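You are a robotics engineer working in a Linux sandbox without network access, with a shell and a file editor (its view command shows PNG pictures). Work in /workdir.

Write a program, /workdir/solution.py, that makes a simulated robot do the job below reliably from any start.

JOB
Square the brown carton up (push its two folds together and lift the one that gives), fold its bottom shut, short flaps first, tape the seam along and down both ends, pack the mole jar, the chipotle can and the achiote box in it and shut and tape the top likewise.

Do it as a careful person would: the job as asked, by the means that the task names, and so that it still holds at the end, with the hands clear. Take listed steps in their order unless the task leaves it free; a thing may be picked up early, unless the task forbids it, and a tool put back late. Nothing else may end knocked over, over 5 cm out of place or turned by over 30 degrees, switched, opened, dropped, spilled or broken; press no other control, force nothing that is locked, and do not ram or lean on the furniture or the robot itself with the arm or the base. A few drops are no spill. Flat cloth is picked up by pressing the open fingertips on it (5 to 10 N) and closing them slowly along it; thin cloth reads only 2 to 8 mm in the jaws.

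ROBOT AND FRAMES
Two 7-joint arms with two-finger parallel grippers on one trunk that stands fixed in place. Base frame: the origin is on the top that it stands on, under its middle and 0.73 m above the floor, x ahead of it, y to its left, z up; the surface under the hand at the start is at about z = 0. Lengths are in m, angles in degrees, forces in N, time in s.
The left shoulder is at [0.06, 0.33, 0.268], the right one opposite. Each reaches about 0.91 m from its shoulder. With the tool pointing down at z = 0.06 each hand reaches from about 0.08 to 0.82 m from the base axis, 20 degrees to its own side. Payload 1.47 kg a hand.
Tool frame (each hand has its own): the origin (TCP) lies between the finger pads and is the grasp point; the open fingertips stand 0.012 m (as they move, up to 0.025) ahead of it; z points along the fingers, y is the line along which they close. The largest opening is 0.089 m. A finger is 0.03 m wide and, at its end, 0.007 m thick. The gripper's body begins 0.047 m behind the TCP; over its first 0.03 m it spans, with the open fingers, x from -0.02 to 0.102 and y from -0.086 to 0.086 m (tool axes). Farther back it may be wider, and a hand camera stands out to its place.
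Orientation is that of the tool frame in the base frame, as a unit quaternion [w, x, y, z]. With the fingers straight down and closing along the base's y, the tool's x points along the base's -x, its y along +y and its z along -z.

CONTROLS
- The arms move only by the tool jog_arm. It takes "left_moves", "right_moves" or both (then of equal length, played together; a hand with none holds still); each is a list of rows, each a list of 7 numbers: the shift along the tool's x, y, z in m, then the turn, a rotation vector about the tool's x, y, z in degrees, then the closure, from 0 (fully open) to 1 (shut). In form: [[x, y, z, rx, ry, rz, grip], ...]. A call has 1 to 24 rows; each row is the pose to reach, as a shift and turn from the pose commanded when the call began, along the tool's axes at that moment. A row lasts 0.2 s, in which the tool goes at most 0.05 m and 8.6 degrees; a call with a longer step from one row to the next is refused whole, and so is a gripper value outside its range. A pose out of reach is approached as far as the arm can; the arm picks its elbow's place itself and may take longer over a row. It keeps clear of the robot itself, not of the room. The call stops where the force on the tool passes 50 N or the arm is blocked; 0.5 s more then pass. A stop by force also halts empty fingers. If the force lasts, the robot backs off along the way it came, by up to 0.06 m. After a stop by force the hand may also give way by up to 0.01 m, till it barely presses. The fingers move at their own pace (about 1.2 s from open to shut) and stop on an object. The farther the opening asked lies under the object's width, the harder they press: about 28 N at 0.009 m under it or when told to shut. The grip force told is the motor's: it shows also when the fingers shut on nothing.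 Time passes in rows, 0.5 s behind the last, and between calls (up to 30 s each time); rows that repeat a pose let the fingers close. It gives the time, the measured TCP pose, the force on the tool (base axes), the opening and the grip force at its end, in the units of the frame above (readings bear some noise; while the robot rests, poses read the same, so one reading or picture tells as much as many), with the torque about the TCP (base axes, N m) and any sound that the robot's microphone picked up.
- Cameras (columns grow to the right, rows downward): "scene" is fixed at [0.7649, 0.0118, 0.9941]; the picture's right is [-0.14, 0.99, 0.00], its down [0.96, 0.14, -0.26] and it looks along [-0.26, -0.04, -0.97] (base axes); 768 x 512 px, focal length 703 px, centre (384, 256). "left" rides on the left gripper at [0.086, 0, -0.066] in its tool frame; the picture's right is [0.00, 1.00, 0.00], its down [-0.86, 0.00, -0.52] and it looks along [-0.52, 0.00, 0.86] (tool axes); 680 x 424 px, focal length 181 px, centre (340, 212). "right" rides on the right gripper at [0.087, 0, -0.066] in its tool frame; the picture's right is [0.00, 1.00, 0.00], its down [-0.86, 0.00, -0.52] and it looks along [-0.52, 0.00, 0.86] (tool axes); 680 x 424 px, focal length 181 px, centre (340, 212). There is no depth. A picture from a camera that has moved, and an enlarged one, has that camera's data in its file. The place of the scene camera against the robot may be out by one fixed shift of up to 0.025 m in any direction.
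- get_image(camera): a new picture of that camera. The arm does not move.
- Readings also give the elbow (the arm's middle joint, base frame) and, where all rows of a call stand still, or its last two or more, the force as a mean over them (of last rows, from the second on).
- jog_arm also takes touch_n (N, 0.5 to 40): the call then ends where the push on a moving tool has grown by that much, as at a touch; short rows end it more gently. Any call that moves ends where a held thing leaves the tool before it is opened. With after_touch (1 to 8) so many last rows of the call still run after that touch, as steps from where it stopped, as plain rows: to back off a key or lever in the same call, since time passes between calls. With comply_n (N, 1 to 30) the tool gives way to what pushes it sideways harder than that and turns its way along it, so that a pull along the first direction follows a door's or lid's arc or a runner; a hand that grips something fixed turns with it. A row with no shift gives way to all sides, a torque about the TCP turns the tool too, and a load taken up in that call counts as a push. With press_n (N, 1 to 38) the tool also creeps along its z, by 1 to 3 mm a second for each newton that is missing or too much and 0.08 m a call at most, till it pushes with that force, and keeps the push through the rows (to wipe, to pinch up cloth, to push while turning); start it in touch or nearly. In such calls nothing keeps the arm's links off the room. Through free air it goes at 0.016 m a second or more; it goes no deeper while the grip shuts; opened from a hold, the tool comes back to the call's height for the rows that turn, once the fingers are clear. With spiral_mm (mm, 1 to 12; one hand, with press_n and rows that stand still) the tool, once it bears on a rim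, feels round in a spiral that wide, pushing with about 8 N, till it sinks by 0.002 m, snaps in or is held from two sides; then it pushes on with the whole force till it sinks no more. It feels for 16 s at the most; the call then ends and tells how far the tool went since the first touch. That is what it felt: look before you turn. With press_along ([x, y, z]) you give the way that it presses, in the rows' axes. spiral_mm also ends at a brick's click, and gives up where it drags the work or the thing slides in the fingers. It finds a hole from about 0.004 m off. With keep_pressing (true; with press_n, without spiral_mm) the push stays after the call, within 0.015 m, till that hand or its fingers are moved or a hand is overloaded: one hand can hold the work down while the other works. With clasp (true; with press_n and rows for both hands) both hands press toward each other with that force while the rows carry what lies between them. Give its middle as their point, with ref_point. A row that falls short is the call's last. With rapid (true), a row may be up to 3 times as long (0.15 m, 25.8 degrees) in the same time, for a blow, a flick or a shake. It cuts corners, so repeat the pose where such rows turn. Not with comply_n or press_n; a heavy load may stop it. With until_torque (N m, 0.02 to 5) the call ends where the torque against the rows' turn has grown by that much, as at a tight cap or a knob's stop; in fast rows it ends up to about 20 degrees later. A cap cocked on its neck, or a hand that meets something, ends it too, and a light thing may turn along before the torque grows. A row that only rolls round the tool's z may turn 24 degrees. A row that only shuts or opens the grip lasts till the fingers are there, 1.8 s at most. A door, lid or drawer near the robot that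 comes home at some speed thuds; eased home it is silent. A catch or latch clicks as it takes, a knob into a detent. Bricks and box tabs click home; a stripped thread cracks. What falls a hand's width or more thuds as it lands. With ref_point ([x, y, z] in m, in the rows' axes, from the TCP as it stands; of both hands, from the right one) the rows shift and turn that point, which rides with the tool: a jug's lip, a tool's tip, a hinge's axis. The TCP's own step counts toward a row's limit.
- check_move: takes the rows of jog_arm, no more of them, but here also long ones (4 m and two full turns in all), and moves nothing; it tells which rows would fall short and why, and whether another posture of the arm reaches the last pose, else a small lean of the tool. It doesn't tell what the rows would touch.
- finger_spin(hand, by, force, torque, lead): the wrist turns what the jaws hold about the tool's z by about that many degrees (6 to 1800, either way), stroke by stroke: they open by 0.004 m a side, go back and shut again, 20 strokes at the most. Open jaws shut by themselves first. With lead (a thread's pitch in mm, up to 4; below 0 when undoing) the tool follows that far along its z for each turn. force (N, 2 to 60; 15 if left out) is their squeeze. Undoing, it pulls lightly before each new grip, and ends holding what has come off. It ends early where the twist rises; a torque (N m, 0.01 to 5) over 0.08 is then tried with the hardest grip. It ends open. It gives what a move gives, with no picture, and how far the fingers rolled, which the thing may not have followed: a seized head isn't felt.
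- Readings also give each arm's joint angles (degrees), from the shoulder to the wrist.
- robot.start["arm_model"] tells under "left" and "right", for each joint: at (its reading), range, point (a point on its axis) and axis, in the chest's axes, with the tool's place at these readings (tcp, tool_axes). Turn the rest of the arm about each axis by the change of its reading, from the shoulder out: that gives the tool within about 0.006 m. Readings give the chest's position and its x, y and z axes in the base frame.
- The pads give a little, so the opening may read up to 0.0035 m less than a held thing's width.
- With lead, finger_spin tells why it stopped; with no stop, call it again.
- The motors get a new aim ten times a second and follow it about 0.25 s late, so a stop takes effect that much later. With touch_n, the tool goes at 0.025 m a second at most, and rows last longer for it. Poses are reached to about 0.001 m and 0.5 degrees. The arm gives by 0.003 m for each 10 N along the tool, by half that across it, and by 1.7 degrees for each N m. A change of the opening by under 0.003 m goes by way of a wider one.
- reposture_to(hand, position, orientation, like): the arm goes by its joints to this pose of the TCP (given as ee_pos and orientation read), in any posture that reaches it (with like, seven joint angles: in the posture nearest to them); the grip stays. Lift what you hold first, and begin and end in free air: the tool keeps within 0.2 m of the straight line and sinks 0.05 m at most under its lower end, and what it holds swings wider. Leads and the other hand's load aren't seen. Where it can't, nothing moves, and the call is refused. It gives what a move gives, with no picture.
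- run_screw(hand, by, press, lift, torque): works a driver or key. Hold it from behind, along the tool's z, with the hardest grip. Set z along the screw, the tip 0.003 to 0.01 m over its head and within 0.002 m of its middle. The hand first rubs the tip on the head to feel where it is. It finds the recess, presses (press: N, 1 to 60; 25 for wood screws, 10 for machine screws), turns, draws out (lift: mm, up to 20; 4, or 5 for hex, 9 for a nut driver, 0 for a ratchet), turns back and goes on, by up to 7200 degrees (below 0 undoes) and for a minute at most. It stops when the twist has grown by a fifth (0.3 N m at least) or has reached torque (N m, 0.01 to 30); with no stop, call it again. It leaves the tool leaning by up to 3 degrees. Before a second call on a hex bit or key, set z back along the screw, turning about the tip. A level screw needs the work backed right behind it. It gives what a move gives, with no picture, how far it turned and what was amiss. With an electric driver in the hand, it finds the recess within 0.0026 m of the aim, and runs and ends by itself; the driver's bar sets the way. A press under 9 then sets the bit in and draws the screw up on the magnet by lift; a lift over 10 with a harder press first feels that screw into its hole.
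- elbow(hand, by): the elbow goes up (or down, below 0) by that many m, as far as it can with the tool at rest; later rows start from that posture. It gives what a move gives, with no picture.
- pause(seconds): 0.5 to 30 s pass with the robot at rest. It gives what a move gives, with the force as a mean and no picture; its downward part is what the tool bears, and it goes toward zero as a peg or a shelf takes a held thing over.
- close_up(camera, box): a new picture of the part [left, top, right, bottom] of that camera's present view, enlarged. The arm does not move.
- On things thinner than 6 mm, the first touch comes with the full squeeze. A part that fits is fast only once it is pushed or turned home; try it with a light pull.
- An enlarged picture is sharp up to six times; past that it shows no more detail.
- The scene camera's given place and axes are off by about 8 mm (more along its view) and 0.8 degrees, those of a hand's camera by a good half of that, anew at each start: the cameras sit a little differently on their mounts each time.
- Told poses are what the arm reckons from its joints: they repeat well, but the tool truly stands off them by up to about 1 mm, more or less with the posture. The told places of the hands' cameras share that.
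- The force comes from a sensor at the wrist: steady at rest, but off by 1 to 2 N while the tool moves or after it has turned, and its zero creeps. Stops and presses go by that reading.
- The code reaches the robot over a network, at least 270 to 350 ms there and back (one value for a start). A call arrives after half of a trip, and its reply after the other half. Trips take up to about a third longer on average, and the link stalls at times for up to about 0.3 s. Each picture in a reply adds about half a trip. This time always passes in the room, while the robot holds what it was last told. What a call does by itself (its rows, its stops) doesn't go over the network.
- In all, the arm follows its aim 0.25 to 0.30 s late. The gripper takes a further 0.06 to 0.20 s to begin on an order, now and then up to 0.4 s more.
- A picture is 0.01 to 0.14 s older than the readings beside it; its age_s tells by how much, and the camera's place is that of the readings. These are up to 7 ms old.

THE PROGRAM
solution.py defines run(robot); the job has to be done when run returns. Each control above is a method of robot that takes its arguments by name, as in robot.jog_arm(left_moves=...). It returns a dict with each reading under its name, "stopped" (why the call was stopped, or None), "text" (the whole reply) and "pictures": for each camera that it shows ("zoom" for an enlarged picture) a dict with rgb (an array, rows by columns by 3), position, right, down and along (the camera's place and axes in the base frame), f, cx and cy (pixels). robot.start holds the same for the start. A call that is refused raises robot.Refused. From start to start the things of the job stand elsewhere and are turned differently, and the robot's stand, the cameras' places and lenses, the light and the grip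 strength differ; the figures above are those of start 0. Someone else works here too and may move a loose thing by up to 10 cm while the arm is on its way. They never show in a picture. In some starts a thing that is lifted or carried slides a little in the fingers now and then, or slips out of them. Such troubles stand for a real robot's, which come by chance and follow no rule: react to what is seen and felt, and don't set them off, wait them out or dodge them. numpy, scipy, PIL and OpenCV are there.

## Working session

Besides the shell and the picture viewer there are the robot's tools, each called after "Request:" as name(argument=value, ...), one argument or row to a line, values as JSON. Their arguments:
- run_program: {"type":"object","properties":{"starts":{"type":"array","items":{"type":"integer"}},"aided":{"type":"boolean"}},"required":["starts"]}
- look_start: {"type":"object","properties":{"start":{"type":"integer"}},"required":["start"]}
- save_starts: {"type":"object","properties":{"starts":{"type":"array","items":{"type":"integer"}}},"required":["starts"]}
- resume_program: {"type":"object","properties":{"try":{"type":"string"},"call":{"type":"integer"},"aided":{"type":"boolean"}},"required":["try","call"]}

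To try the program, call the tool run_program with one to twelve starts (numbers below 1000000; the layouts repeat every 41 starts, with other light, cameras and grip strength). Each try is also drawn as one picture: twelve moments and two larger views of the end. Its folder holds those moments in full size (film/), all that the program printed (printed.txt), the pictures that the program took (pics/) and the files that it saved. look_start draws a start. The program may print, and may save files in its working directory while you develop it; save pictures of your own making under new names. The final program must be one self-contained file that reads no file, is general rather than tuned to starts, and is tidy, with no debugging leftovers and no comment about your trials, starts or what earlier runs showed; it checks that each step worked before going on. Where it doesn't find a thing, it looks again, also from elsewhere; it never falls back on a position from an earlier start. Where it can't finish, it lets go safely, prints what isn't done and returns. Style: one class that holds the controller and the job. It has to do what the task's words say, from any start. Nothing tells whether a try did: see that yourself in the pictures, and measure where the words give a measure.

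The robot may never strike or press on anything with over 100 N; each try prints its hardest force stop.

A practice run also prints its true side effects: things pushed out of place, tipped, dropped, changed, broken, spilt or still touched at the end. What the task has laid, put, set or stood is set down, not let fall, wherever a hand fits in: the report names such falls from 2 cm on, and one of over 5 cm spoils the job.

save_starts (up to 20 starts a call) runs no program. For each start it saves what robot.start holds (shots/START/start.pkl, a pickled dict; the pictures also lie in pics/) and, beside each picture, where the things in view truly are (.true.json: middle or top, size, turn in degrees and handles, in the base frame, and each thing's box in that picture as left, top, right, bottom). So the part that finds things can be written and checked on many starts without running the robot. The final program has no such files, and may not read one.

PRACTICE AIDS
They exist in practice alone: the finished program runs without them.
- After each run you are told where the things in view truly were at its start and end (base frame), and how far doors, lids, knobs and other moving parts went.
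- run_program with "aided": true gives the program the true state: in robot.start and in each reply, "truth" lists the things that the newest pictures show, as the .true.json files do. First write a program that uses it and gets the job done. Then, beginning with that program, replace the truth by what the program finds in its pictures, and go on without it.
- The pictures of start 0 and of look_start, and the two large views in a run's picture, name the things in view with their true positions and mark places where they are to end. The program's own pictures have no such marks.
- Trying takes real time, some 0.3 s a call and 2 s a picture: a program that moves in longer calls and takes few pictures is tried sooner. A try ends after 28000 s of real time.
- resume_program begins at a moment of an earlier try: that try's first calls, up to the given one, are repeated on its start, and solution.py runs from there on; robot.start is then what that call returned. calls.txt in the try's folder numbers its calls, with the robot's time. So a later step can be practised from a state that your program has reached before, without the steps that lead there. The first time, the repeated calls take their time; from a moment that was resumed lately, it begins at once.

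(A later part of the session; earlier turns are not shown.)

Request:
run_program(
  starts=[0,6,7,8,10,11],
  aided=true,
)

```text
start 0: the program ran to its end; ended at 1213 s after 669 calls; force stops 0; side effects: none; picture: runs/043_start0/film.png
truly, at the start (base frame, m): mole jar middle [0.597, 0.339, 0.038], turned 9.0 degrees; brown carton inside top [0.571, -0.202, 0.089], turned 84.0 degrees; chipotle can middle [0.595, 0.244, 0.027], turned -9.0 degrees; achiote box middle [0.593, 0.149, 0.019], turned 3.0 degrees; brown carton left top flap middle [0.433, -0.222, 0.009], turned to 0.0 degrees (shut 90.0, open 0.0); brown carton left wall middle [0.523, -0.232, 0.009], turned to 2.0 degrees (shut 90.0, open 0.0); brown carton front top flap middle [0.433, -0.187, 0.002], turned to 0.0 degrees (shut 90.0, open 0.0); brown carton back top flap middle [0.452, -0.018, 0.012], turned to 0.0 degrees (shut 90.0, open 0.0); carton leaflet middle [0.247, -0.018, 0.133], turned 78.0 degrees; brown carton left bottom flap middle [0.612, -0.242, 0.009], turned to 0.0 degrees (shut 90.0, open 0.0); red tape gun middle [0.494, -0.458, 0.029], turned 170.0 degrees; brown carton back wall middle [0.546, -0.029, 0.012], turned to 178.0 degrees (shut 90.0, open 0.0); brown carton front bottom flap middle [0.62, -0.208, 0.002], turned to 0.0 degrees (shut 90.0, open 0.0); aluminum tray middle [0.595, 0.244, 0.007], turned -1.0 degrees; brown carton back bottom flap middle [0.639, -0.039, 0.012], turned to 0.0 degrees (shut 90.0, open 0.0)
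truly, at the end (base frame, m): brown carton middle [0.481, -0.141, 0.052], turned 115.0 degrees; brown carton left top flap middle [0.591, -0.173, 0.099], turned to 90.7 degrees (shut 90.0, open 0.0); brown carton right top flap middle [0.526, -0.03, 0.099], turned to 90.0 degrees (shut 90.0, open 0.0); brown carton front top flap middle [0.52, -0.123, 0.103], turned to 90.2 degrees (shut 90.0, open 0.0); brown carton right wall middle [0.507, 0.009, 0.052], turned to 88.0 degrees (shut 90.0, open 0.0); brown carton left wall middle [0.611, -0.212, 0.052], turned to 88.0 degrees (shut 90.0, open 0.0); red tape gun middle [0.495, -0.457, 0.029], turned 173.0 degrees; brown carton back top flap middle [0.597, -0.08, 0.103], turned to 90.2 degrees (shut 90.0, open 0.0); aluminum tray middle [0.595, 0.244, 0.007], turned -1.0 degrees; brown carton back wall middle [0.636, -0.062, 0.052], turned to 92.0 degrees (shut 90.0, open 0.0); carton leaflet middle [0.247, -0.018, 0.133], turned 78.0 degrees
truly, parts that move: brown carton left top flap turns from 90 (shut) to 0 (open) degrees: 0 at the start, 0 to 149.4 on the way, 90.7 at the end; brown carton left wall turns from 90 (shut) to 0 (open) degrees: 2 at the start, 2 to 135.1 on the way, 88 at the end; brown carton front top flap turns from 90 (shut) to 0 (open) degrees: 0 at the start, -1.2 to 90.3 on the way, 90.2 at the end; brown carton back top flap turns from 90 (shut) to 0 (open) degrees: 0 at the start, -1.3 to 90.3 on the way, 90.2 at the end; brown carton left bottom flap turns from 90 (shut) to 0 (open) degrees: 0 at the start, 0 to 148.8 on the way, 89.7 at the end; brown carton back wall turns from 90 (shut) to 0 (open) degrees: 178 at the start, 45 to 178 on the way, 92 at the end; brown carton front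 bottom flap turns from 90 (shut) to 0 (open) degrees: 0 at the start, 0 to 90.1 on the way, 90 at the end; brown carton back bottom flap turns from 90 (shut) to 0 (open) degrees: 0 at the start, 0 to 90.3 on the way, 90 at the end
last step 20

start 6: the program ran to its end; ended at 1224 s after 677 calls; force stops 0; side effects: none; picture: runs/043_start6/film.png
truly, at the start (base frame, m): mole jar middle [0.629, 0.315, 0.038], turned -51.0 degrees; brown carton inside top [0.693, -0.157, 0.089], turned 107.0 degrees; chipotle can middle [0.546, 0.269, 0.027], turned -69.0 degrees; achiote box middle [0.463, 0.223, 0.019], turned -57.0 degrees; brown carton front top flap middle [0.561, -0.197, 0.002], turned to 0.0 degrees (shut 90.0, open 0.0); carton leaflet middle [0.238, -0.019, 0.133], turned 89.0 degrees; brown carton back top flap middle [0.511, -0.034, 0.012], turned to 0.0 degrees (shut 90.0, open 0.0); brown carton left top flap middle [0.574, -0.229, 0.009], turned to 0.0 degrees (shut 90.0, open 0.0); brown carton back wall middle [0.601, -0.007, 0.012], turned to 178.0 degrees (shut 90.0, open 0.0); brown carton left wall middle [0.661, -0.203, 0.009], turned to 2.0 degrees (shut 90.0, open 0.0); red tape gun middle [0.614, -0.431, 0.029], turned 174.0 degrees; aluminum tray middle [0.546, 0.269, 0.007], turned -61.0 degrees; brown carton left bottom flap middle [0.747, -0.177, 0.009], turned to 0.0 degrees (shut 90.0, open 0.0); brown carton front bottom flap middle [0.74, -0.142, 0.002], turned to 0.0 degrees (shut 90.0, open 0.0); brown carton back bottom flap middle [0.69, 0.02, 0.012], turned to 0.0 degrees (shut 90.0, open 0.0); dial middle [0.46, 0.56, 0.218], turned to 0.0 degrees (shut 0.0, open 355.0)
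truly, at the end (base frame, m): brown carton middle [0.476, -0.044, 0.052], turned 116.0 degrees; brown carton right top flap middle [0.52, 0.068, 0.098], turned to 92.0 degrees (shut 90.0, open 0.0); brown carton back top flap middle [0.591, 0.019, 0.103], turned to 90.2 degrees (shut 90.0, open 0.0); brown carton right wall middle [0.499, 0.106, 0.052], turned to 87.9 degrees (shut 90.0, open 0.0); brown carton front top flap middle [0.515, -0.025, 0.103], turned to 90.3 degrees (shut 90.0, open 0.0); brown carton back wall middle [0.63, 0.038, 0.052], turned to 92.1 degrees (shut 90.0, open 0.0); brown carton left top flap middle [0.586, -0.074, 0.099], turned to 90.5 degrees (shut 90.0, open 0.0); red tape gun middle [0.619, -0.447, 0.029], turned 175.0 degrees; aluminum tray middle [0.546, 0.269, 0.007], turned -61.0 degrees; brown carton left wall middle [0.607, -0.112, 0.052], turned to 87.9 degrees (shut 90.0, open 0.0); carton leaflet middle [0.238, -0.019, 0.133], turned 89.0 degrees; kitchen timer middle [0.46, 0.56, 0.187], turned 80.0 degrees
truly, parts that move: brown carton front top flap turns from 90 (shut) to 0 (open) degrees: 0 at the start, -0.5 to 90.3 on the way, 90.3 at the end; brown carton back top flap turns from 90 (shut) to 0 (open) degrees: 0 at the start, -1.8 to 90.3 on the way, 90.2 at the end; brown carton left top flap turns from 90 (shut) to 0 (open) degrees: 0 at the start, 0 to 148.8 on the way, 90.5 at the end; brown carton back wall turns from 90 (shut) to 0 (open) degrees: 178 at the start, 45 to 178 on the way, 92.1 at the end; brown carton left wall turns from 90 (shut) to 0 (open) degrees: 2 at the start, 2 to 135.1 on the way, 87.9 at the end; brown carton left bottom flap turns from 90 (shut) to 0 (open) degrees: 0 at the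 start, 0 to 150.6 on the way, 89.7 at the end; brown carton front bottom flap turns from 90 (shut) to 0 (open) degrees: 0 at the start, 0 to 90.3 on the way, 90 at the end; brown carton back bottom flap turns from 90 (shut) to 0 (open) degrees: 0 at the start, 0 to 90.3 on the way, 90 at the end
last step 20

start 7: the program ran to its end; ended at 1459 s after 808 calls; force stops 0; side effects: none; picture: runs/043_start7/film.png
truly, at the start (base frame, m): mole jar middle [0.688, 0.274, 0.038], turned -79.0 degrees; brown carton inside top [0.619, -0.206, 0.089], turned 101.0 degrees; chipotle can middle [0.593, 0.272, 0.027], turned -97.0 degrees; achiote box middle [0.498, 0.271, 0.019], turned -85.0 degrees; carton leaflet middle [0.287, -0.138, 0.133], turned 90.0 degrees; brown carton back top flap middle [0.452, -0.065, 0.012], turned to 0.0 degrees (shut 90.0, open 0.0); brown carton front top flap middle [0.483, -0.232, 0.002], turned to 0.0 degrees (shut 90.0, open 0.0); brown carton left top flap middle [0.494, -0.266, 0.009], turned to 0.0 degrees (shut 90.0, open 0.0); brown carton back wall middle [0.544, -0.047, 0.012], turned to 178.0 degrees (shut 90.0, open 0.0); brown carton left wall middle [0.582, -0.249, 0.009], turned to 2.0 degrees (shut 90.0, open 0.0); aluminum tray middle [0.593, 0.272, 0.007], turned -89.0 degrees; brown carton back bottom flap middle [0.637, -0.03, 0.012], turned to 0.0 degrees (shut 90.0, open 0.0)
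truly, at the end (base frame, m): brown carton middle [0.52, -0.07, 0.052], turned 114.0 degrees; brown carton right top flap middle [0.567, 0.041, 0.098], turned to 91.8 degrees (shut 90.0, open 0.0); brown carton right wall middle [0.548, 0.08, 0.052], turned to 87.8 degrees (shut 90.0, open 0.0); brown carton back top flap middle [0.637, -0.01, 0.103], turned to 90.0 degrees (shut 90.0, open 0.0); brown carton front top flap middle [0.56, -0.052, 0.103], turned to 90.3 degrees (shut 90.0, open 0.0); brown carton left top flap middle [0.629, -0.104, 0.099], turned to 90.3 degrees (shut 90.0, open 0.0); brown carton back wall middle [0.676, 0.007, 0.052], turned to 92.2 degrees (shut 90.0, open 0.0); brown carton left wall middle [0.648, -0.142, 0.052], turned to 87.8 degrees (shut 90.0, open 0.0); aluminum tray middle [0.593, 0.272, 0.007], turned -89.0 degrees; red tape gun middle [0.621, -0.505, 0.029], turned 160.0 degrees; carton leaflet middle [0.287, -0.138, 0.133], turned 90.0 degrees; dial middle [0.46, 0.56, 0.218], turned to 0.0 degrees (shut 0.0, open 355.0); kitchen timer middle [0.46, 0.56, 0.187], turned 80.0 degrees
truly, parts that move: brown carton back top flap turns from 90 (shut) to 0 (open) degrees: 0 at the start, -0.4 to 90.3 on the way, 90 at the end; brown carton front top flap turns from 90 (shut) to 0 (open) degrees: 0 at the start, 0 to 90.3 on the way, 90.3 at the end; brown carton left top flap turns from 90 (shut) to 0 (open) degrees: 0 at the start, 0 to 149 on the way, 90.3 at the end; brown carton back wall turns from 90 (shut) to 0 (open) degrees: 178 at the start, 45 to 178 on the way, 92.2 at the end; brown carton left wall turns from 90 (shut) to 0 (open) degrees: 2 at the start, 2 to 135.1 on the way, 87.8 at the end; brown carton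 back bottom flap turns from 90 (shut) to 0 (open) degrees: 0 at the start, 0 to 90.3 on the way, 90 at the end; brown carton left bottom flap turns from 90 (shut) to 0 (open) degrees: 0 at the start, 0 to 151.7 on the way, 89.7 at the end; brown carton front bottom flap turns from 90 (shut) to 0 (open) degrees: 0 at the start, 0 to 90.3 on the way, 90 at the end
[8] call 258: the tape gun has slid in the fingers (take_gun)
[13] call 500: the achiote box does not stay in its place in the carton ()
[17] call 610: the tape gun has slid in the fingers (take_gun)
[17] call 638: the tape gun has slid in the fingers (take_gun)
last step 20

start 8: the program ran to its end; ended at 1205 s after 664 calls; force stops 0; side effects: none; picture: runs/043_start8/film.png
truly, at the start (base frame, m): mole jar middle [0.373, 0.339, 0.038], turned 105.0 degrees; brown carton inside top [0.613, -0.049, 0.089], turned 96.0 degrees; chipotle can middle [0.468, 0.348, 0.027], turned 87.0 degrees; achiote box middle [0.562, 0.357, 0.019], turned 99.0 degrees; carton leaflet middle [0.274, -0.092, 0.133], turned 84.0 degrees; brown carton left top flap middle [0.483, -0.098, 0.009], turned to 0.0 degrees (shut 90.0, open 0.0); brown carton front top flap middle [0.475, -0.064, 0.002], turned to 0.0 degrees (shut 90.0, open 0.0); brown carton left wall middle [0.572, -0.088, 0.009], turned to 2.0 degrees (shut 90.0, open 0.0); brown carton right top flap middle [0.456, 0.14, 0.005], turned to -0.0 degrees (shut 90.0, open 0.0); brown carton back top flap middle [0.456, 0.105, 0.012], turned to 0.0 degrees (shut 90.0, open 0.0); aluminum tray middle [0.468, 0.348, 0.007], turned 95.0 degrees; brown carton right wall middle [0.546, 0.15, 0.005], turned to 2.0 degrees (shut 90.0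, open 0.0); brown carton back wall middle [0.55, 0.115, 0.012], turned to 178.0 degrees (shut 90.0, open 0.0); brown carton left bottom flap middle [0.662, -0.079, 0.009], turned to 0.0 degrees (shut 90.0, open 0.0); brown carton front bottom flap middle [0.662, -0.043, 0.002], turned to 0.0 degrees (shut 90.0, open 0.0); brown carton right bottom flap middle [0.635, 0.16, 0.005], turned to -0.0 degrees (shut 90.0, open 0.0)
truly, at the end (base frame, m): brown carton middle [0.528, -0.054, 0.052], turned 116.0 degrees; brown carton right top flap middle [0.57, 0.058, 0.099], turned to 90.9 degrees (shut 90.0, open 0.0); brown carton right wall middle [0.55, 0.096, 0.052], turned to 88.1 degrees (shut 90.0, open 0.0); brown carton back top flap middle [0.642, 0.009, 0.103], turned to 90.2 degrees (shut 90.0, open 0.0); brown carton front top flap middle [0.566, -0.035, 0.103], turned to 90.2 degrees (shut 90.0, open 0.0); red tape gun middle [0.566, -0.465, 0.029], turned 160.0 degrees; brown carton back wall middle [0.681, 0.028, 0.052], turned to 91.9 degrees (shut 90.0, open 0.0); brown carton left top flap middle [0.638, -0.084, 0.099], turned to 90.5 degrees (shut 90.0, open 0.0); brown carton left wall middle [0.659, -0.122, 0.052], turned to 88.1 degrees (shut 90.0, open 0.0); aluminum tray middle [0.468, 0.348, 0.007], turned 95.0 degrees; carton leaflet middle [0.274, -0.092, 0.133], turned 84.0 degrees
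truly, parts that move: brown carton left top flap turns from 90 (shut) to 0 (open) degrees: 0 at the start, 0 to 148.8 on the way, 90.5 at the end; brown carton front top flap turns from 90 (shut) to 0 (open) degrees: 0 at the start, -0.5 to 90.3 on the way, 90.2 at the end; brown carton left wall turns from 90 (shut) to 0 (open) degrees: 2 at the start, 2 to 135.1 on the way, 88.1 at the end; brown carton right top flap turns from 90 (shut) to 0 (open) degrees: -0 at the start, -0 to 149.6 on the way, 90.9 at the end; brown carton back top flap turns from 90 (shut) to 0 (open) degrees: 0 at the start, -1.3 to 90.3 on the way, 90.2 at the end; brown carton right wall turns from 90 (shut) to 0 (open) degrees: 2 at the start, 2 to 135.1 on the way, 88.1 at the end; brown carton back wall turns from 90 (shut) to 0 (open) degrees: 178 at the start, 45 to 178 on the way, 91.9 at the end; brown carton left bottom flap turns from 90 (shut) to 0 (open) degrees: 0 at the start, 0 to 150.9 on the way, 89.7 at the end
last step 20

start 10: the program ran to its end; ended at 883 s after 503 calls; force stops 0; side effects: none; picture: runs/043_start10/film.png
truly, at the start (base frame, m): mole jar middle [0.511, 0.21, 0.038], turned -74.0 degrees; brown carton inside top [0.554, -0.214, 0.089], turned 75.0 degrees; chipotle can middle [0.416, 0.2, 0.027], turned -92.0 degrees; achiote box middle [0.322, 0.189, 0.019], turned -80.0 degrees; carton leaflet middle [0.245, -0.144, 0.133], turned 92.0 degrees; aluminum tray middle [0.416, 0.2, 0.007], turned -84.0 degrees; brown carton back top flap middle [0.463, -0.014, 0.012], turned to 0.0 degrees (shut 90.0, open 0.0); brown carton left top flap middle [0.415, -0.213, 0.009], turned to 0.0 degrees (shut 90.0, open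 0.0); brown carton back wall middle [0.554, -0.038, 0.012], turned to 178.0 degrees (shut 90.0, open 0.0); brown carton front top flap middle [0.42, -0.178, 0.002], turned to 0.0 degrees (shut 90.0, open 0.0); brown carton left wall middle [0.501, -0.236, 0.009], turned to 2.0 degrees (shut 90.0, open 0.0); brown carton back bottom flap middle [0.645, -0.062, 0.012], turned to 0.0 degrees (shut 90.0, open 0.0); dial middle [0.36, 0.56, 0.218], turned to 0.0 degrees (shut 0.0, open 355.0); brown carton left bottom flap middle [0.588, -0.259, 0.009], turned to 0.0 degrees (shut 90.0, open 0.0); red tape gun middle [0.528, -0.441, 0.029], turned -175.0 degrees
truly, at the end (base frame, m): brown carton middle [0.601, -0.052, 0.052], turned -86.0 degrees; mole jar middle [0.568, -0.06, 0.038], turned -74.0 degrees; brown carton inside top [0.515, -0.058, 0.008], turned -86.0 degrees; chipotle can middle [0.461, -0.066, 0.027], turned -93.0 degrees; achiote box middle [0.306, 0.187, 0.019], turned -80.0 degrees; brown carton left top flap middle [0.506, 0.059, 0.142], turned to 1.4 degrees (shut 90.0, open 0.0); brown carton right top flap middle [0.524, -0.182, 0.142], turned to 1.3 degrees (shut 90.0, open 0.0); red tape gun middle [0.528, -0.447, 0.029], turned -174.0 degrees; dial middle [0.36, 0.56, 0.218], turned to 0.0 degrees (shut 0.0, open 355.0); brown carton left wall middle [0.506, 0.06, 0.052], turned to 87.9 degrees (shut 90.0, open 0.0); kitchen timer middle [0.36, 0.56, 0.187], turned 80.0 degrees; aluminum tray middle [0.416, 0.2, 0.007], turned -84.0 degrees; brown carton front top flap middle [0.602, -0.052, 0.146], turned to -0.5 degrees (shut 90.0, open 0.0); brown carton right wall middle [0.524, -0.183, 0.052], turned to 87.9 degrees (shut 90.0,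 open 0.0); brown carton back top flap middle [0.429, -0.071, 0.146], turned to 0.3 degrees (shut 90.0, open 0.0); brown carton left bottom flap middle [0.51, 0.017, 0.006], turned to 89.9 degrees (shut 90.0, open 0.0)
truly, parts that move: brown carton back top flap turns from 90 (shut) to 0 (open) degrees: 0 at the start, -1.2 to 1.5 on the way, 0.3 at the end; brown carton left top flap turns from 90 (shut) to 0 (open) degrees: 0 at the start, 0 to 2.1 on the way, 1.4 at the end; brown carton back wall turns from 90 (shut) to 0 (open) degrees: 178 at the start, 45 to 178 on the way, 92.1 at the end; brown carton front top flap turns from 90 (shut) to 0 (open) degrees: 0 at the start, -0.5 to 1.9 on the way, -0.5 at the end; brown carton left wall turns from 90 (shut) to 0 (open) degrees: 2 at the start, 2 to 135.1 on the way, 87.9 at the end; brown carton back bottom flap turns from 90 (shut) to 0 (open) degrees: 0 at the start, 0 to 90.3 on the way, 90 at the end; dial turns from 0 (shut) to 355 (open) degrees: 0 at the start, 0 to 0 on the way, 0 at the end; brown carton left bottom flap turns from 90 (shut) to 0 (open) degrees: 0 at the start, 0 to 150 on the way, 89.9 at the end
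[6] call 189: the tape has not stuck all along (check_strip)
[13] call 463: the fingers have missed the achiote box (pick>take)
[13] call 472: the fingers have missed the achiote box (pick>take)
[13] call 481: the fingers have missed the achiote box (pick>take)
[13] call 490: the fingers have missed the achiote box (pick>take)
[13] call 499: the fingers have missed the achiote box (pick>take)
last step 13

start 11: the program ran to its end; ended at 1288 s after 706 calls; force stops 0; side effects: none; picture: runs/043_start11/film.png
truly, at the start (base frame, m): mole jar middle [0.726, 0.155, 0.038], turned -163.0 degrees; brown carton inside top [0.647, -0.206, 0.089], turned 78.0 degrees; chipotle can middle [0.714, 0.25, 0.027], turned 179.0 degrees; achiote box middle [0.703, 0.344, 0.019], turned -169.0 degrees; dial middle [0.46, 0.56, 0.218], turned to 0.0 degrees (shut 0.0, open 355.0); kitchen scale tare button middle [0.282, 0.631, 0.189], slid to -0.0 (shut 0.0, open 0.002); kitchen timer middle [0.46, 0.56, 0.187], turned 80.0 degrees; kitchen scale middle [0.2, 0.57, 0.179], turned 94.0 degrees; white plate middle [0.435, 0.8, 0.18], turned 90.0 degrees; carton leaflet middle [0.298, -0.157, 0.133], turned 71.0 degrees; brown carton left top flap middle [0.508, -0.213, 0.009], turned to 0.0 degrees (shut 90.0, open 0.0); brown carton front top flap middle [0.511, -0.177, 0.002], turned to 0.0 degrees (shut 90.0, open 0.0); brown carton left wall middle [0.596, -0.231, 0.009], turned to 2.0 degrees (shut 90.0, open 0.0); brown carton left bottom flap middle [0.684, -0.25, 0.009], turned to 0.0 degrees (shut 90.0, open 0.0); brown carton back top flap middle [0.546, -0.011, 0.012], turned to 0.0 degrees (shut 90.0, open 0.0); red tape gun middle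 [0.64, -0.454, 0.029], turned -174.0 degrees
truly, at the end (base frame, m): brown carton middle [0.534, -0.127, 0.052], turned 119.0 degrees; brown carton right top flap middle [0.572, -0.013, 0.099], turned to 90.8 degrees (shut 90.0, open 0.0); brown carton left top flap middle [0.646, -0.152, 0.099], turned to 90.0 degrees (shut 90.0, open 0.0); brown carton right wall middle [0.55, 0.024, 0.052], turned to 87.9 degrees (shut 90.0, open 0.0); brown carton front top flap middle [0.572, -0.107, 0.103], turned to 90.2 degrees (shut 90.0, open 0.0); brown carton left wall middle [0.668, -0.189, 0.052], turned to 87.9 degrees (shut 90.0, open 0.0); brown carton back top flap middle [0.646, -0.059, 0.103], turned to 90.2 degrees (shut 90.0, open 0.0); red tape gun middle [0.634, -0.461, 0.029], turned -173.0 degrees; brown carton back wall middle [0.683, -0.038, 0.052], turned to 92.1 degrees (shut 90.0, open 0.0); carton leaflet middle [0.298, -0.157, 0.133], turned 71.0 degrees; aluminum tray middle [0.714, 0.25, 0.007], turned -173.0 degrees; dial middle [0.46, 0.56, 0.218], turned to 0.0 degrees (shut 0.0, open 355.0); kitchen timer middle [0.46, 0.56, 0.187], turned 80.0 degrees
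truly, parts that move: dial turns from 0 (shut) to 355 (open) degrees: 0 at the start, 0 to 0 on the way, 0 at the end; kitchen scale tare button slides from 0 (shut) to 2 (open) mm: -0 at the start, -0 to -0 on the way, -0 at the end; brown carton left top flap turns from 90 (shut) to 0 (open) degrees: 0 at the start, 0 to 148.2 on the way, 90 at the end; brown carton front top flap turns from 90 (shut) to 0 (open) degrees: 0 at the start, -0.3 to 90.3 on the way, 90.2 at the end; brown carton left wall turns from 90 (shut) to 0 (open) degrees: 2 at the start, 2 to 135 on the way, 87.9 at the end; brown carton left bottom flap turns from 90 (shut) to 0 (open) degrees: 0 at the start, 0 to 149.3 on the way, 89.7 at the end; brown carton back top flap turns from 90 (shut) to 0 (open) degrees: 0 at the start, -1.5 to 90.3 on the way, 90.2 at the end; brown carton front bottom flap turns from 90 (shut) to 0 (open) degrees: 0 at the start, 0 to 90.2 on the way, 90 at the end
[13] call 480: the achiote box does not stay in its place in the carton ()
last step 20
```

```bash
cd /workdir; for s in 10 7 11; do sed -n '/== 13/,/== 14/p' runs/043_start$s/out.txt | grep -v "see carton" | head -16; done; sed -n '/== 6/,/== 7/p' runs/043_start10/out.txt; grep -h handle runs/043_start*/out.txt | cut -c7- | tr '\n' ';'; python3 dev/inhand.py 043_start7 043_start6; ls runs/043_start10/look_4[56]*
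```

```text
== 13 pack the achiote box call 454 t=790
 see box 0.322 0.190 100 q0.93 err 0 1 0.3
Trying to pack the achiote box: the fingers have missed the achiote box.
TROUBLE 463 pick>take
 see box 0.320 0.189 100 q0.93 err 1 0 0.0
Trying to pack the achiote box: the fingers have missed the achiote box.
TROUBLE 472 pick>take
 see box 0.316 0.189 100 q0.93 err 0 1 0.0
Trying to pack the achiote box: the fingers have missed the achiote box.
TROUBLE 481 pick>take
 see box 0.313 0.189 100 q0.92 err 1 1 -0.0
Trying to pack the achiote box: the fingers have missed the achiote box.
TROUBLE 490 pick>take
 see box 0.309 0.188 100 q0.93 err 0 1 0.1
Trying to pack the achiote box: the fingers have missed the achiote box.
TROUBLE 499 pick>take
== 13 pack the achiote box call 416 t=761
 see box 0.499 0.271 275 q0.83 err 1 -0 0.3
set [-0.     0.    -0.022] [0.  0.2 0.2]
 see box 0.519 0.046 -86 q0.95 err 0 1 -1.3
berth [-0.001  0.041]
 see box 0.520 0.038 -84 q0.92 err 1 1 1.3
berth [-0.002  0.031]
 see box 0.521 0.027 -84 q0.91 err 1 2 -1.6
berth [-0.003  0.022]
 see box 0.520 0.019 -82 q0.87 err -0 -0 -0.0
berth [-0.003  0.014]
Trying to pack the achiote box: the achiote box does not stay in its place in the carton.
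TROUBLE 500 
 see box 0.520 0.019 -82 q0.86 err -0 -0 -0.2
berth [-0.003  0.014]
 see box 0.521 0.012 -83 q0.85 err 0 -0 -0.5
== 13 pack the achiote box call 409 t=740
 see box 0.705 0.343 190 q0.87 err 2 -1 -1.3
set [ 0.001 -0.    -0.023] [-0.4  0.   0.4]
 see box 0.563 -0.054 -85 q0.91 err 1 2 -0.9
berth [-0.003  0.043]
 see box 0.561 -0.078 -83 q0.89 err 1 2 0.5
berth [-0.004  0.017]
 see box 0.561 -0.080 -81 q0.87 err 1 3 2.5
berth [-0.004  0.016]
 see box 0.562 -0.082 -84 q0.87 err 2 1 -0.2
berth [-0.003  0.015]
Trying to pack the achiote box: the achiote box does not stay in its place in the carton.
TROUBLE 480 
 see box 0.564 -0.096 -84 q0.85 err 1 1 -1.1
berth [-0.001  0.   ]
== 14 set the carton straight to shut its top call 485 t=891
== 6 tape the first half of the bottom seam call 140 t=250
 see carton 0.515 -0.087 121 q0.89 err -1 2 0.4
 see gun 0.616 -0.417 185 q0.78 err -2 -1 0.2
handle 59.4 59.3
roll [ 1.7 -3.7 -0.9] 1
roll [ 1.6 -3.9 -0.9] 2
roll [ 0.6 -1.   7.7] 5
roll [ 0.6 -0.8  7.3] 6
roll [ 0.5 -0.4  6.4] 8
no glide right
 see carton 0.517 -0.090 121 q0.93 err 0 -1 0.1
tape [ 0 50 48 63 62 62 60 55 56 51]
Trying to tape the first half of the bottom seam: the tape has not stuck all along.
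TROUBLE 189 check_strip
 see carton 0.517 -0.089 121 q0.91 err 0 -1 0.2
 see gun 0.617 -0.419 185 q0.77 err -2 -1 0.3
handle 59.4 58.8
roll [ 2.2 -3.5 -0.5] 2
roll [ 2.  -3.9 -0.6] 3
roll [ 0.8 -1.   7.6] 5
halt in row 3 (left hand): the held thing left the tool; the commanded pose is now the measured o
roll [ 0.4 -0.7  6.9] 7
roll [ 0.9 -0.6  7.4] 9
no glide right
 see carton 0.519 -0.092 121 q0.93 err 1 -2 0.2
tape [42 49 48 47 65 61 62 56 55 52]
== 7 turn the carton round call 243 t=421
 63.4 63.1; 62.3 62.4; 63.1 63.2; 62.2 62.8; 59.4 59.3; 59.4 58.8; 58.7 58.3; 67.9 68.0; 68.1 68.4; 68.3 67.0; 67.9 67.3; 53.8 55.7; 53.5 55.2; 53.3 55.1; 54.5 56.0; 56.0 57.1; 55.6 60.4; 56.3 57.3; 55.8 61.4; 55.6 60.8; 55.9 57.2; 56.1 59.9; 63.2 62.3; 64.1 63.8; 61.8 61.7; 62.6 62.4;043_start7 12 holds: slide jar call 433 +4s [ -0.   1. -22.]; slide can call 433 +4s [ -0.   1. -22.]; moved jar call 532 by [ 0.061 -0.01   0.001] hand 0.16 off; moved can call 532 by [ 0.07  -0.044  0.003] hand 0.17 off; moved box call 532 by [ 0.061 -0.028  0.002] hand 0.15 off; slide gun call 607 +9s [-3.  1.  3.]; slide gun call 639 +15s [-3.  1.  3.]; slide gun call 772 +8s [-6. -0.  1.]
043_start6 9 holds: slide jar call 395 +4s [ -0.  -0. -23.]; slide can call 395 +4s [  0.  -0. -23.]
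runs/043_start10/look_454.pkl
runs/043_start10/look_459.pkl
runs/043_start10/look_468.pkl
```

```bash
cd /workdir; cat > dev/leftlog.py <<'E'
import sys; sys.path.insert(0,'/workdir/dev')
from lib import *
L=readlog('runs/'+sys.argv[1]); name=[n for n in ('mole jar','chipotle can','achiote box') if sys.argv[4] in n][0]
for k in range(int(sys.argv[2]),int(sys.argv[3])):
    c,a,r=L[k]; T={t['name']:t for t in r.get('truth',[])}; b=T.get(name)
    if 'left_ee_pos' in r: print(k,c[:3],r['left_ee_pos'],r['left_gripper_width'],r['left_wrist_force'],(r['stopped'] or '')[28:50],*([b['centre'],b['yaw'],b['tilt']] if b else []))
E
python3 dev/leftlog.py 043_start7 443 470 box | awk '$9+0>2'; python3 dev/leftlog.py 043_start10 459 464 box; python3 dev/refind.py 043_start10 "achiote box" 459
```

```text
444 jog [0.5189, 0.0451, 0.0614] 0.0 [-2.1, 1.3, 6.1]  [0.519, 0.045, 0.022] -85.0 0
445 jog [0.5189, 0.0451, 0.0615] 0.0 [-0.7, 0.7, 2.9]  [0.519, 0.045, 0.022] -85.0 0
446 jog [0.5189, 0.0451, 0.0614] 0.0 [-1.5, 1.0, 4.4]  [0.519, 0.045, 0.022] -85.0 0
447 jog [0.5193, -0.002, 0.0599] 0.0 [-0.5, 1.5, 3.3]  [0.519, 0.036, 0.023] -85.0 6
458 jog [0.5194, 0.0367, 0.0615] 0.0 [-2.0, 0.8, 6.7]  [0.519, 0.037, 0.022] -85.0 0
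459 jog [0.5193, 0.0369, 0.0616] 0.0 [0.7, -1.0, 2.2]  [0.519, 0.037, 0.022] -85.0 0
460 jog [0.5192, 0.0369, 0.0615] 0.0 [-0.8, 0.0, 4.7]  [0.519, 0.037, 0.022] -85.0 0
461 jog [0.5192, 0.0369, 0.0614] 0.0 [-0.9, 0.0, 4.7]  [0.519, 0.037, 0.022] -85.0 0
462 jog [0.5192, 0.037, 0.0615] 0.0 [0.0, -0.4, 3.1]  [0.519, 0.037, 0.022] -85.0 0
463 jog [0.5192, 0.037, 0.0615] 0.0 [-0.1, -0.5, 3.0]  [0.519, 0.037, 0.022] -85.0 0
464 jog [0.5192, 0.0369, 0.0614] 0.0 [-0.8, 0.0, 4.8]  [0.519, 0.037, 0.022] -85.0 0
465 jog [0.5192, 0.0369, 0.0614] 0.0 [-0.1, -0.3, 2.9]  [0.519, 0.037, 0.022] -85.0 0
466 jog [0.5192, 0.0369, 0.0614] 0.0 [-0.9, -0.1, 4.8]  [0.519, 0.037, 0.022] -85.0 0
467 jog [0.5192, 0.0369, 0.0614] 0.0 [-0.2, -0.2, 3.1]  [0.519, 0.037, 0.022] -85.0 0
460 jog [0.323, 0.1896, 0.1247] 0.0688 [-0.1, 0.1, -0.3]  [0.322, 0.189, 0.019] -80.0 0
461 jog [0.3221, 0.1899, 0.0351] 0.0688 [0.1, -0.4, -0.2]  [0.322, 0.189, 0.019] -80.0 0
462 jog [0.3224, 0.19, 0.0355] 0.0492 [0.2, -0.1, 0.1]  [0.319, 0.189, 0.019] -80.0 0
463 jog [0.3224, 0.19, 0.0354] 0.0696 [0.4, -0.1, 0.0]  [0.319, 0.189, 0.019] -80.0 0
459 open [  0.322   0.19  100.26 ] 0.93 [0.515, -0.058, 0.008] -86.0 cpu 0.1
```

View /tmp/m.png

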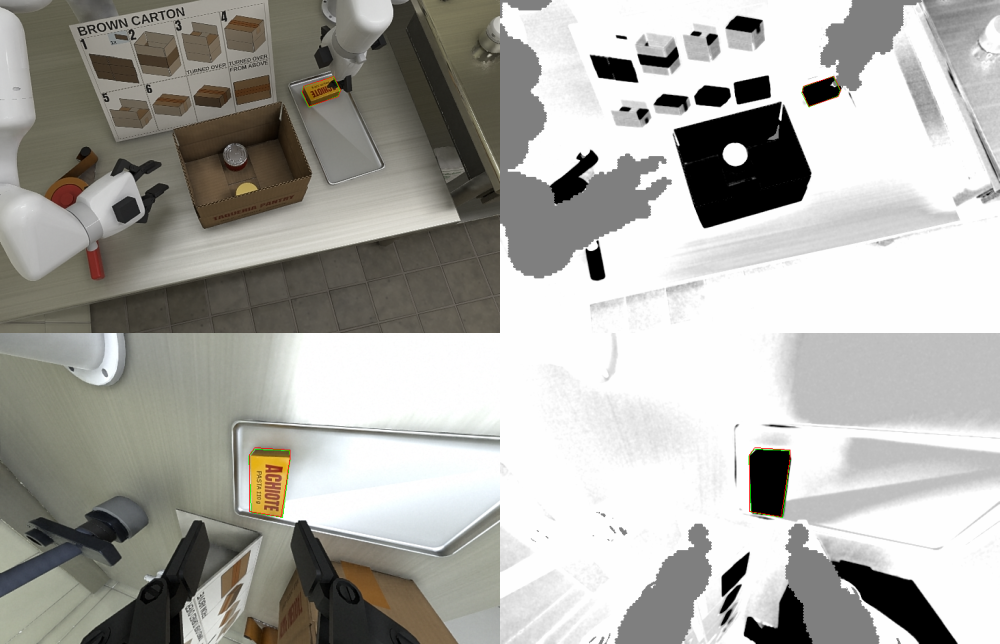

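```bash
cd /workdir; python3 - <<'E'
import pickle,cv2,numpy as np
o=[]
for n in (189,243):
    p=pickle.load(open(f'runs/043_start10/look_{n}.pkl','rb'))[6]['right']['rgb']
    o.append(cv2.resize(np.array(p)[130:290,250:430,::-1],None,fx=3,fy=3,interpolation=cv2.INTER_CUBIC))
cv2.imwrite('/tmp/m.png',np.hstack(o))
E
```

```text
(no output)
```

View /tmp/m.png

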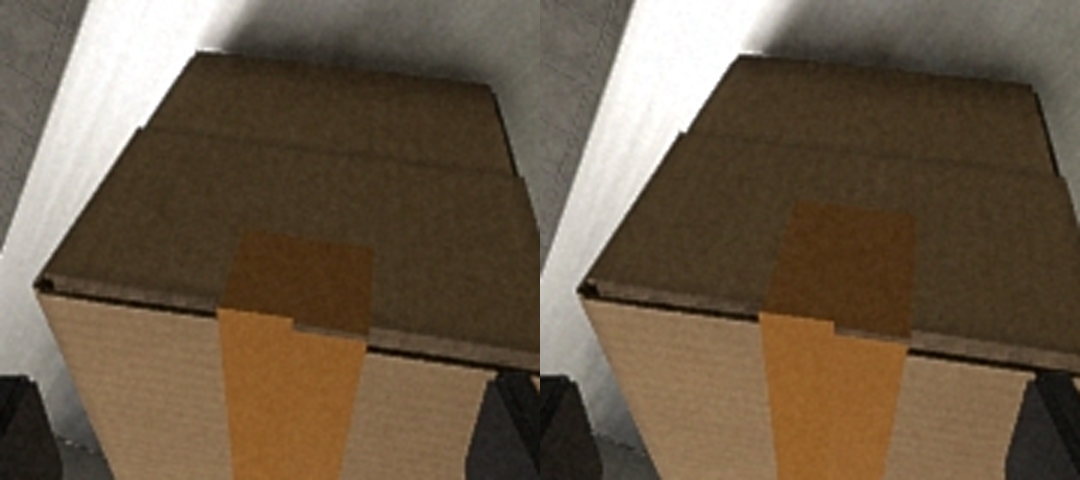

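```bash
cd /workdir; ls runs/043_start6/pics | sed -n 60,66p; python3 - <<'E'
import sys; sys.path.insert(0,'dev')
from relook import *
from lib import readlog, Rot
import cv2
ns,d=dry.make(27)
for run in ('043_start6','043_start7','043_start11'):
    L=readlog('runs/'+run); cams=pickle.load(open(f'runs/{run}/state_3.pkl','rb'))['cameras']
    files=sorted(glob.glob(f'runs/{run}/pics/*right.png')); ks=[k for k,x in enumerate(L) if x[0]=='get_image' and x[1]['camera']=='right']; files=files[-len(ks):]
    for k,f in zip(ks,files):
        if L[k-1][0]=='get_image': continue
        j=json.load(open(f[:-4]+'.json')); r=L[k-1][2]; w,x,y,z=r['right_orientation']; R=Rot.from_quat([x,y,z,w]).as_matrix()
        im=cv2.imread(f)[...,::-1]; r_,g,b=np.moveaxis(np.log(cv2.GaussianBlur(np.float32(im),(0,0),.8)+4),2,0)
        B=cams['right'].brown; red=((r_-g-B[0])-.5*(g-b-B[1])-.42)/.25; win=red[142:172,260:420]
        T={t['name']:t for t in L[k][2]['truth']}; gz=(R.T@(np.array(T['red tape gun']['centre'])-T['red tape gun']['handles'][0]))
        prof=win.mean(0); gr=np.gradient(prof); e=[(np.arange(160)*w_).sum()/w_.sum() for w_ in (np.maximum(s*gr-.5*(s*gr).max(),0) for s in (1,-1))]
        print(run[4:],k,'tilt %.1f'%np.degrees(gz[2]/.093),[round((win>t).sum(1).mean(),1) for t in (-1,-.5,0,.7)],round(e[1]-e[0],1))
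E
```

```text
094_left.png
095_right.json
095_right.png
102_scene.json
102_scene.png
105_scene.json
105_scene.png
start6 137 tilt -0.4 [np.float64(56.1), np.float64(55.2), np.float64(54.1), np.float64(50.6)] 54.1
start6 142 tilt 0.2 [np.float64(59.7), np.float64(57.9), np.float64(56.3), np.float64(54.2)] 56.8
start6 239 tilt -0.2 [np.float64(55.9), np.float64(54.7), np.float64(54.0), np.float64(49.7)] 54.0
start6 244 tilt 0.1 [np.float64(59.0), np.float64(57.2), np.float64(55.7), np.float64(53.6)] 56.3
start6 531 tilt -0.1 [np.float64(55.5), np.float64(54.4), np.float64(53.6), np.float64(50.0)] 53.5
start6 537 tilt 0.2 [np.float64(59.3), np.float64(57.2), np.float64(55.5), np.float64(53.1)] 56.0
start6 633 tilt 0.5 [np.float64(56.7), np.float64(55.6), np.float64(54.8), np.float64(52.4)] 54.7
start6 639 tilt 0.2 [np.float64(59.9), np.float64(58.2), np.float64(56.5), np.float64(54.3)] 57.1
start7 149 tilt -0.0 [np.float64(59.3), np.float64(58.3), np.float64(57.5), np.float64(48.7)] 57.7
start7 154 tilt -0.2 [np.float64(62.3), np.float64(60.5), np.float64(58.8), np.float64(56.7)] 59.5
start7 254 tilt 0.1 [np.float64(58.9), np.float64(58.0), np.float64(57.1), np.float64(48.7)] 57.3
start7 257 tilt 2.9 [np.float64(65.7), np.float64(63.8), np.float64(62.1), np.float64(59.9)] 62.8
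start7 276 tilt 0.4 [np.float64(59.7), np.float64(58.6), np.float64(57.8), np.float64(49.1)] 58.0
start7 281 tilt 0.3 [np.float64(62.4), np.float64(60.6), np.float64(59.0), np.float64(57.0)] 59.6
start7 603 tilt 0.0 [np.float64(59.3), np.float64(58.2), np.float64(57.4), np.float64(48.8)] 57.5
start7 609 tilt 3.6 [np.float64(67.2), np.float64(65.2), np.float64(63.4), np.float64(61.3)] 64.4
start7 631 tilt -0.1 [np.float64(59.2), np.float64(58.0), np.float64(57.3), np.float64(49.3)] 57.5
start7 637 tilt 3.5 [np.float64(66.5), np.float64(64.5), np.float64(62.7), np.float64(60.7)] 63.6
start7 659 tilt -0.1 [np.float64(59.2), np.float64(58.2), np.float64(57.5), np.float64(48.4)] 57.6
start7 665 tilt -0.3 [np.float64(62.1), np.float64(60.4), np.float64(58.9), np.float64(56.8)] 59.4
start7 769 tilt -0.1 [np.float64(59.6), np.float64(58.6), np.float64(57.7), np.float64(49.5)] 57.9
start7 775 tilt 2.3 [np.float64(65.8), np.float64(63.8), np.float64(62.0), np.float64(59.7)] 62.7
start11 157 tilt -0.5 [np.float64(68.4), np.float64(67.5), np.float64(66.6), np.float64(65.1)] 66.8
start11 160 tilt 0.2 [np.float64(70.5), np.float64(68.9), np.float64(67.3), np.float64(65.6)] 68.1
start11 258 tilt -0.2 [np.float64(68.7), np.float64(68.0), np.float64(66.9), np.float64(65.8)] 67.2
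start11 261 tilt 0.2 [np.float64(70.4), np.float64(68.9), np.float64(67.2), np.float64(65.7)] 68.1
start11 565 tilt -0.1 [np.float64(68.5), np.float64(67.7), np.float64(66.9), np.float64(65.7)] 66.8
start11 568 tilt 0.0 [np.float64(70.0), np.float64(68.4), np.float64(66.9), np.float64(65.4)] 67.7
start11 665 tilt -0.1 [np.float64(68.4), np.float64(67.6), np.float64(66.6), np.float64(65.4)] 66.7
start11 671 tilt 0.3 [np.float64(70.2), np.float64(68.6), np.float64(67.0), np.float64(65.4)] 67.8
```

```bash
cd /workdir; python3 - <<'E'
import sys; sys.path.insert(0,'dev')
from ed import *
sub('c_motion','''        self.failures = 0  #''','''        self.gun_tilt = 0.0  # how far the gun has tilted in the fingers
        self.failures = 0  #''')
sub('b_sight','"achiote box": (0.03, 0, 0)','"achiote box": (0.034, 0.002, 8)')
sub('e_job','''u - 80:u + 80] > -0.5)''','''u - 80:u + 80] > 0)''',
'''        print("handle %.1f %.1f" % (gripped, self.handle_width()))  # DEV
        if abs(self.handle_width() - gripped) > 0.09 * gripped:
            raise Trouble("the tape gun has slid in the fingers")
''','''        tilt = 43 * (self.handle_width() / max(gripped, 1) - 1.015)
        print("handle %.1f" % tilt)  # DEV
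        if abs(tilt) > 8:
            raise Trouble("the tape gun has slid in the fingers")
        self.gun_tilt = tilt
''','''        """Brings the gun to the start of a strip, and makes sure that it still lies in the fingers as it was gripped."""
''','''        """Brings the gun to the start of a strip, and looks how it then lies in the fingers."""
        self.gun_tilt = 0.0
''','''* UP - R @ ROLLER, R, 1.0''','''* UP - R @ ROLLER, R @ rot(Y, -self.gun_tilt), 1.0''',
'''-0.046 if self.upright else -0.052)''','''-0.05 if self.upright else -0.056)''',
'''        self.call("pause", seconds=0.5)
        rest, self.sounds = self.force("right"), []
''','''        self.move(steps[:1])
        self.call("pause", seconds=0.5)
        rest, self.sounds = self.force("right"), []
''','''self.roll(0.018 * UP, along''','''self.roll(0.019 * UP, along''',
'''        if abs(self.width(hand) - WIDTHS[name] + 0.001) > 0.005:''','''        if not -0.006 < self.width(hand) - WIDTHS[name] < 0.008:''')
cut('f_pack','    def stow_way','    def seen_inside','''    def stow_way(self, name, pose, _=None, play=0):
        """The way down into the carton. The box ends short of its berth, where the fingers have room beside it."""
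        point, out = self.berth(name, pose)
        lean = GRASPS[name][2]
        track = (0.215, 0.018, 15 * (name == "mole jar")), (0.125, 0.014, 2), (0.085, 0.014, 2), (0.068, 0.003, lean), (0.026, 0, lean)
        if name == "achiote box":
            track = (0.215, -0.039, lean), (0.03, -0.039, lean)
        return [{"left": self.goods_grasp(name, point + off * out + rise * UP, out, play, tilt)} for rise, off, tilt in track]

    def leave_berth(self, name):
        """Lets go of a thing and takes the hand out of the carton."""
        steps = self.stow_way(name, self.pose["carton"], play=0.009)[::-1]
        print("set", self.aim["left"][0] - steps[0]["left"][0], self.force("left"))  # DEV
        self.held.pop("left", None)
        self.grip("left", steps[0]["left"][2])
        self.move(steps, step=0.015, turn=4)
        self.go("left", moved(self.aim["left"], 0.02 * UP, 0.0))

''')
cut('f_pack','    def slide_box','    def pack','''    def nudge(self, name, off):
        """Grips a thing where it stands in the carton and slides it to its berth: the box in short hops."""
        hops = int(np.ceil(norm(off) / 0.021)) if name == "achiote box" else 1
        steps = self.stow_way(name, self.pose["carton"] + off / hops, play=0.012)
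        low = moved(steps[-1]["left"], -0.024 * UP)
        for step in steps:
            self.come_down(step)
        for _ in range(hops):
            self.grip("left", low[2])
            self.come_down({"left": low})
            self.grip("left", 1.0)
            self.shift("left", 0.002 * UP - off / hops, step=0.004, touch_n=6)
        self.leave_berth(name)

''')
sub('f_pack','''                self.set_down(name)
            finally:''','''                if self.shift("left", -0.036 * UP, step=0.002, touch_n=4):
                    raise Trouble(f"the {name} does not reach the bottom")
                self.leave_berth(name)
            finally:''','''            if name == "achiote box":
                self.slide_box(off)
            else:
                self.set_anew(name, off)
''','''            self.nudge(name, off)
''')
E
grep "== 13" runs/043_start10/out.txt; ./go.sh 13 17 043_start10
```

```text
== 13 pack the achiote box call 454 t=790
```

Request:
resume_program(
  try="043_start10",
  call=454,
  aided=true,
)

```text
start 10: the program ran to its end; ended at 1086 s after 163 calls; force stops 0; side effects: none; picture: runs/044_start10/film.png
truly, at the start (base frame, m): mole jar middle [0.511, 0.21, 0.038], turned -74.0 degrees; brown carton inside top [0.554, -0.214, 0.089], turned 75.0 degrees; chipotle can middle [0.416, 0.2, 0.027], turned -92.0 degrees; achiote box middle [0.322, 0.189, 0.019], turned -80.0 degrees; carton leaflet middle [0.245, -0.144, 0.133], turned 92.0 degrees; aluminum tray middle [0.416, 0.2, 0.007], turned -84.0 degrees; brown carton back top flap middle [0.463, -0.014, 0.012], turned to 0.0 degrees (shut 90.0, open 0.0); brown carton left top flap middle [0.415, -0.213, 0.009], turned to 0.0 degrees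 (shut 90.0, open 0.0); brown carton back wall middle [0.554, -0.038, 0.012], turned to 178.0 degrees (shut 90.0, open 0.0); brown carton front top flap middle [0.42, -0.178, 0.002], turned to 0.0 degrees (shut 90.0, open 0.0); brown carton left wall middle [0.501, -0.236, 0.009], turned to 2.0 degrees (shut 90.0, open 0.0); brown carton back bottom flap middle [0.645, -0.062, 0.012], turned to 0.0 degrees (shut 90.0, open 0.0); dial middle [0.36, 0.56, 0.218], turned to 0.0 degrees (shut 0.0, open 355.0); brown carton left bottom flap middle [0.588, -0.259, 0.009], turned to 0.0 degrees (shut 90.0, open 0.0); red tape gun middle [0.528, -0.441, 0.029], turned -175.0 degrees
truly, at the end (base frame, m): brown carton middle [0.652, -0.06, 0.052], turned -72.0 degrees; brown carton right top flap middle [0.593, -0.164, 0.098], turned to 91.0 degrees (shut 90.0, open 0.0); brown carton right wall middle [0.607, -0.205, 0.052], turned to 88.0 degrees (shut 90.0, open 0.0); brown carton left top flap middle [0.548, -0.013, 0.099], turned to 90.8 degrees (shut 90.0, open 0.0); brown carton left wall middle [0.533, 0.027, 0.052], turned to 88.0 degrees (shut 90.0, open 0.0); brown carton back top flap middle [0.53, -0.105, 0.103], turned to 90.3 degrees (shut 90.0, open 0.0); brown carton front top flap middle [0.611, -0.073, 0.103], turned to 90.1 degrees (shut 90.0, open 0.0); brown carton back wall middle [0.489, -0.118, 0.052], turned to 92.0 degrees (shut 90.0, open 0.0); aluminum tray middle [0.416, 0.2, 0.007], turned -84.0 degrees; red tape gun middle [0.53, -0.451, 0.029], turned -174.0 degrees; carton leaflet middle [0.245, -0.144, 0.133], turned 92.0 degrees
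truly, parts that move: brown carton back top flap turns from 90 (shut) to 0 (open) degrees: 0 at the start, -1.2 to 90.3 on the way, 90.3 at the end; brown carton left top flap turns from 90 (shut) to 0 (open) degrees: 0 at the start, 0 to 149.2 on the way, 90.8 at the end; brown carton back wall turns from 90 (shut) to 0 (open) degrees: 178 at the start, 45 to 178 on the way, 92 at the end; brown carton front top flap turns from 90 (shut) to 0 (open) degrees: 0 at the start, -0.5 to 90.3 on the way, 90.1 at the end; brown carton left wall turns from 90 (shut) to 0 (open) degrees: 2 at the start, 2 to 135.1 on the way, 88 at the end; brown carton back bottom flap turns from 90 (shut) to 0 (open) degrees: 0 at the start, 0 to 90.3 on the way, 90 at the end; dial turns from 0 (shut) to 355 (open) degrees: 0 at the start, 0 to 0 on the way, 0 at the end; brown carton left bottom flap turns from 90 (shut) to 0 (open) degrees: 0 at the start, 0 to 150 on the way, 89.7 at the end
last step 18
```

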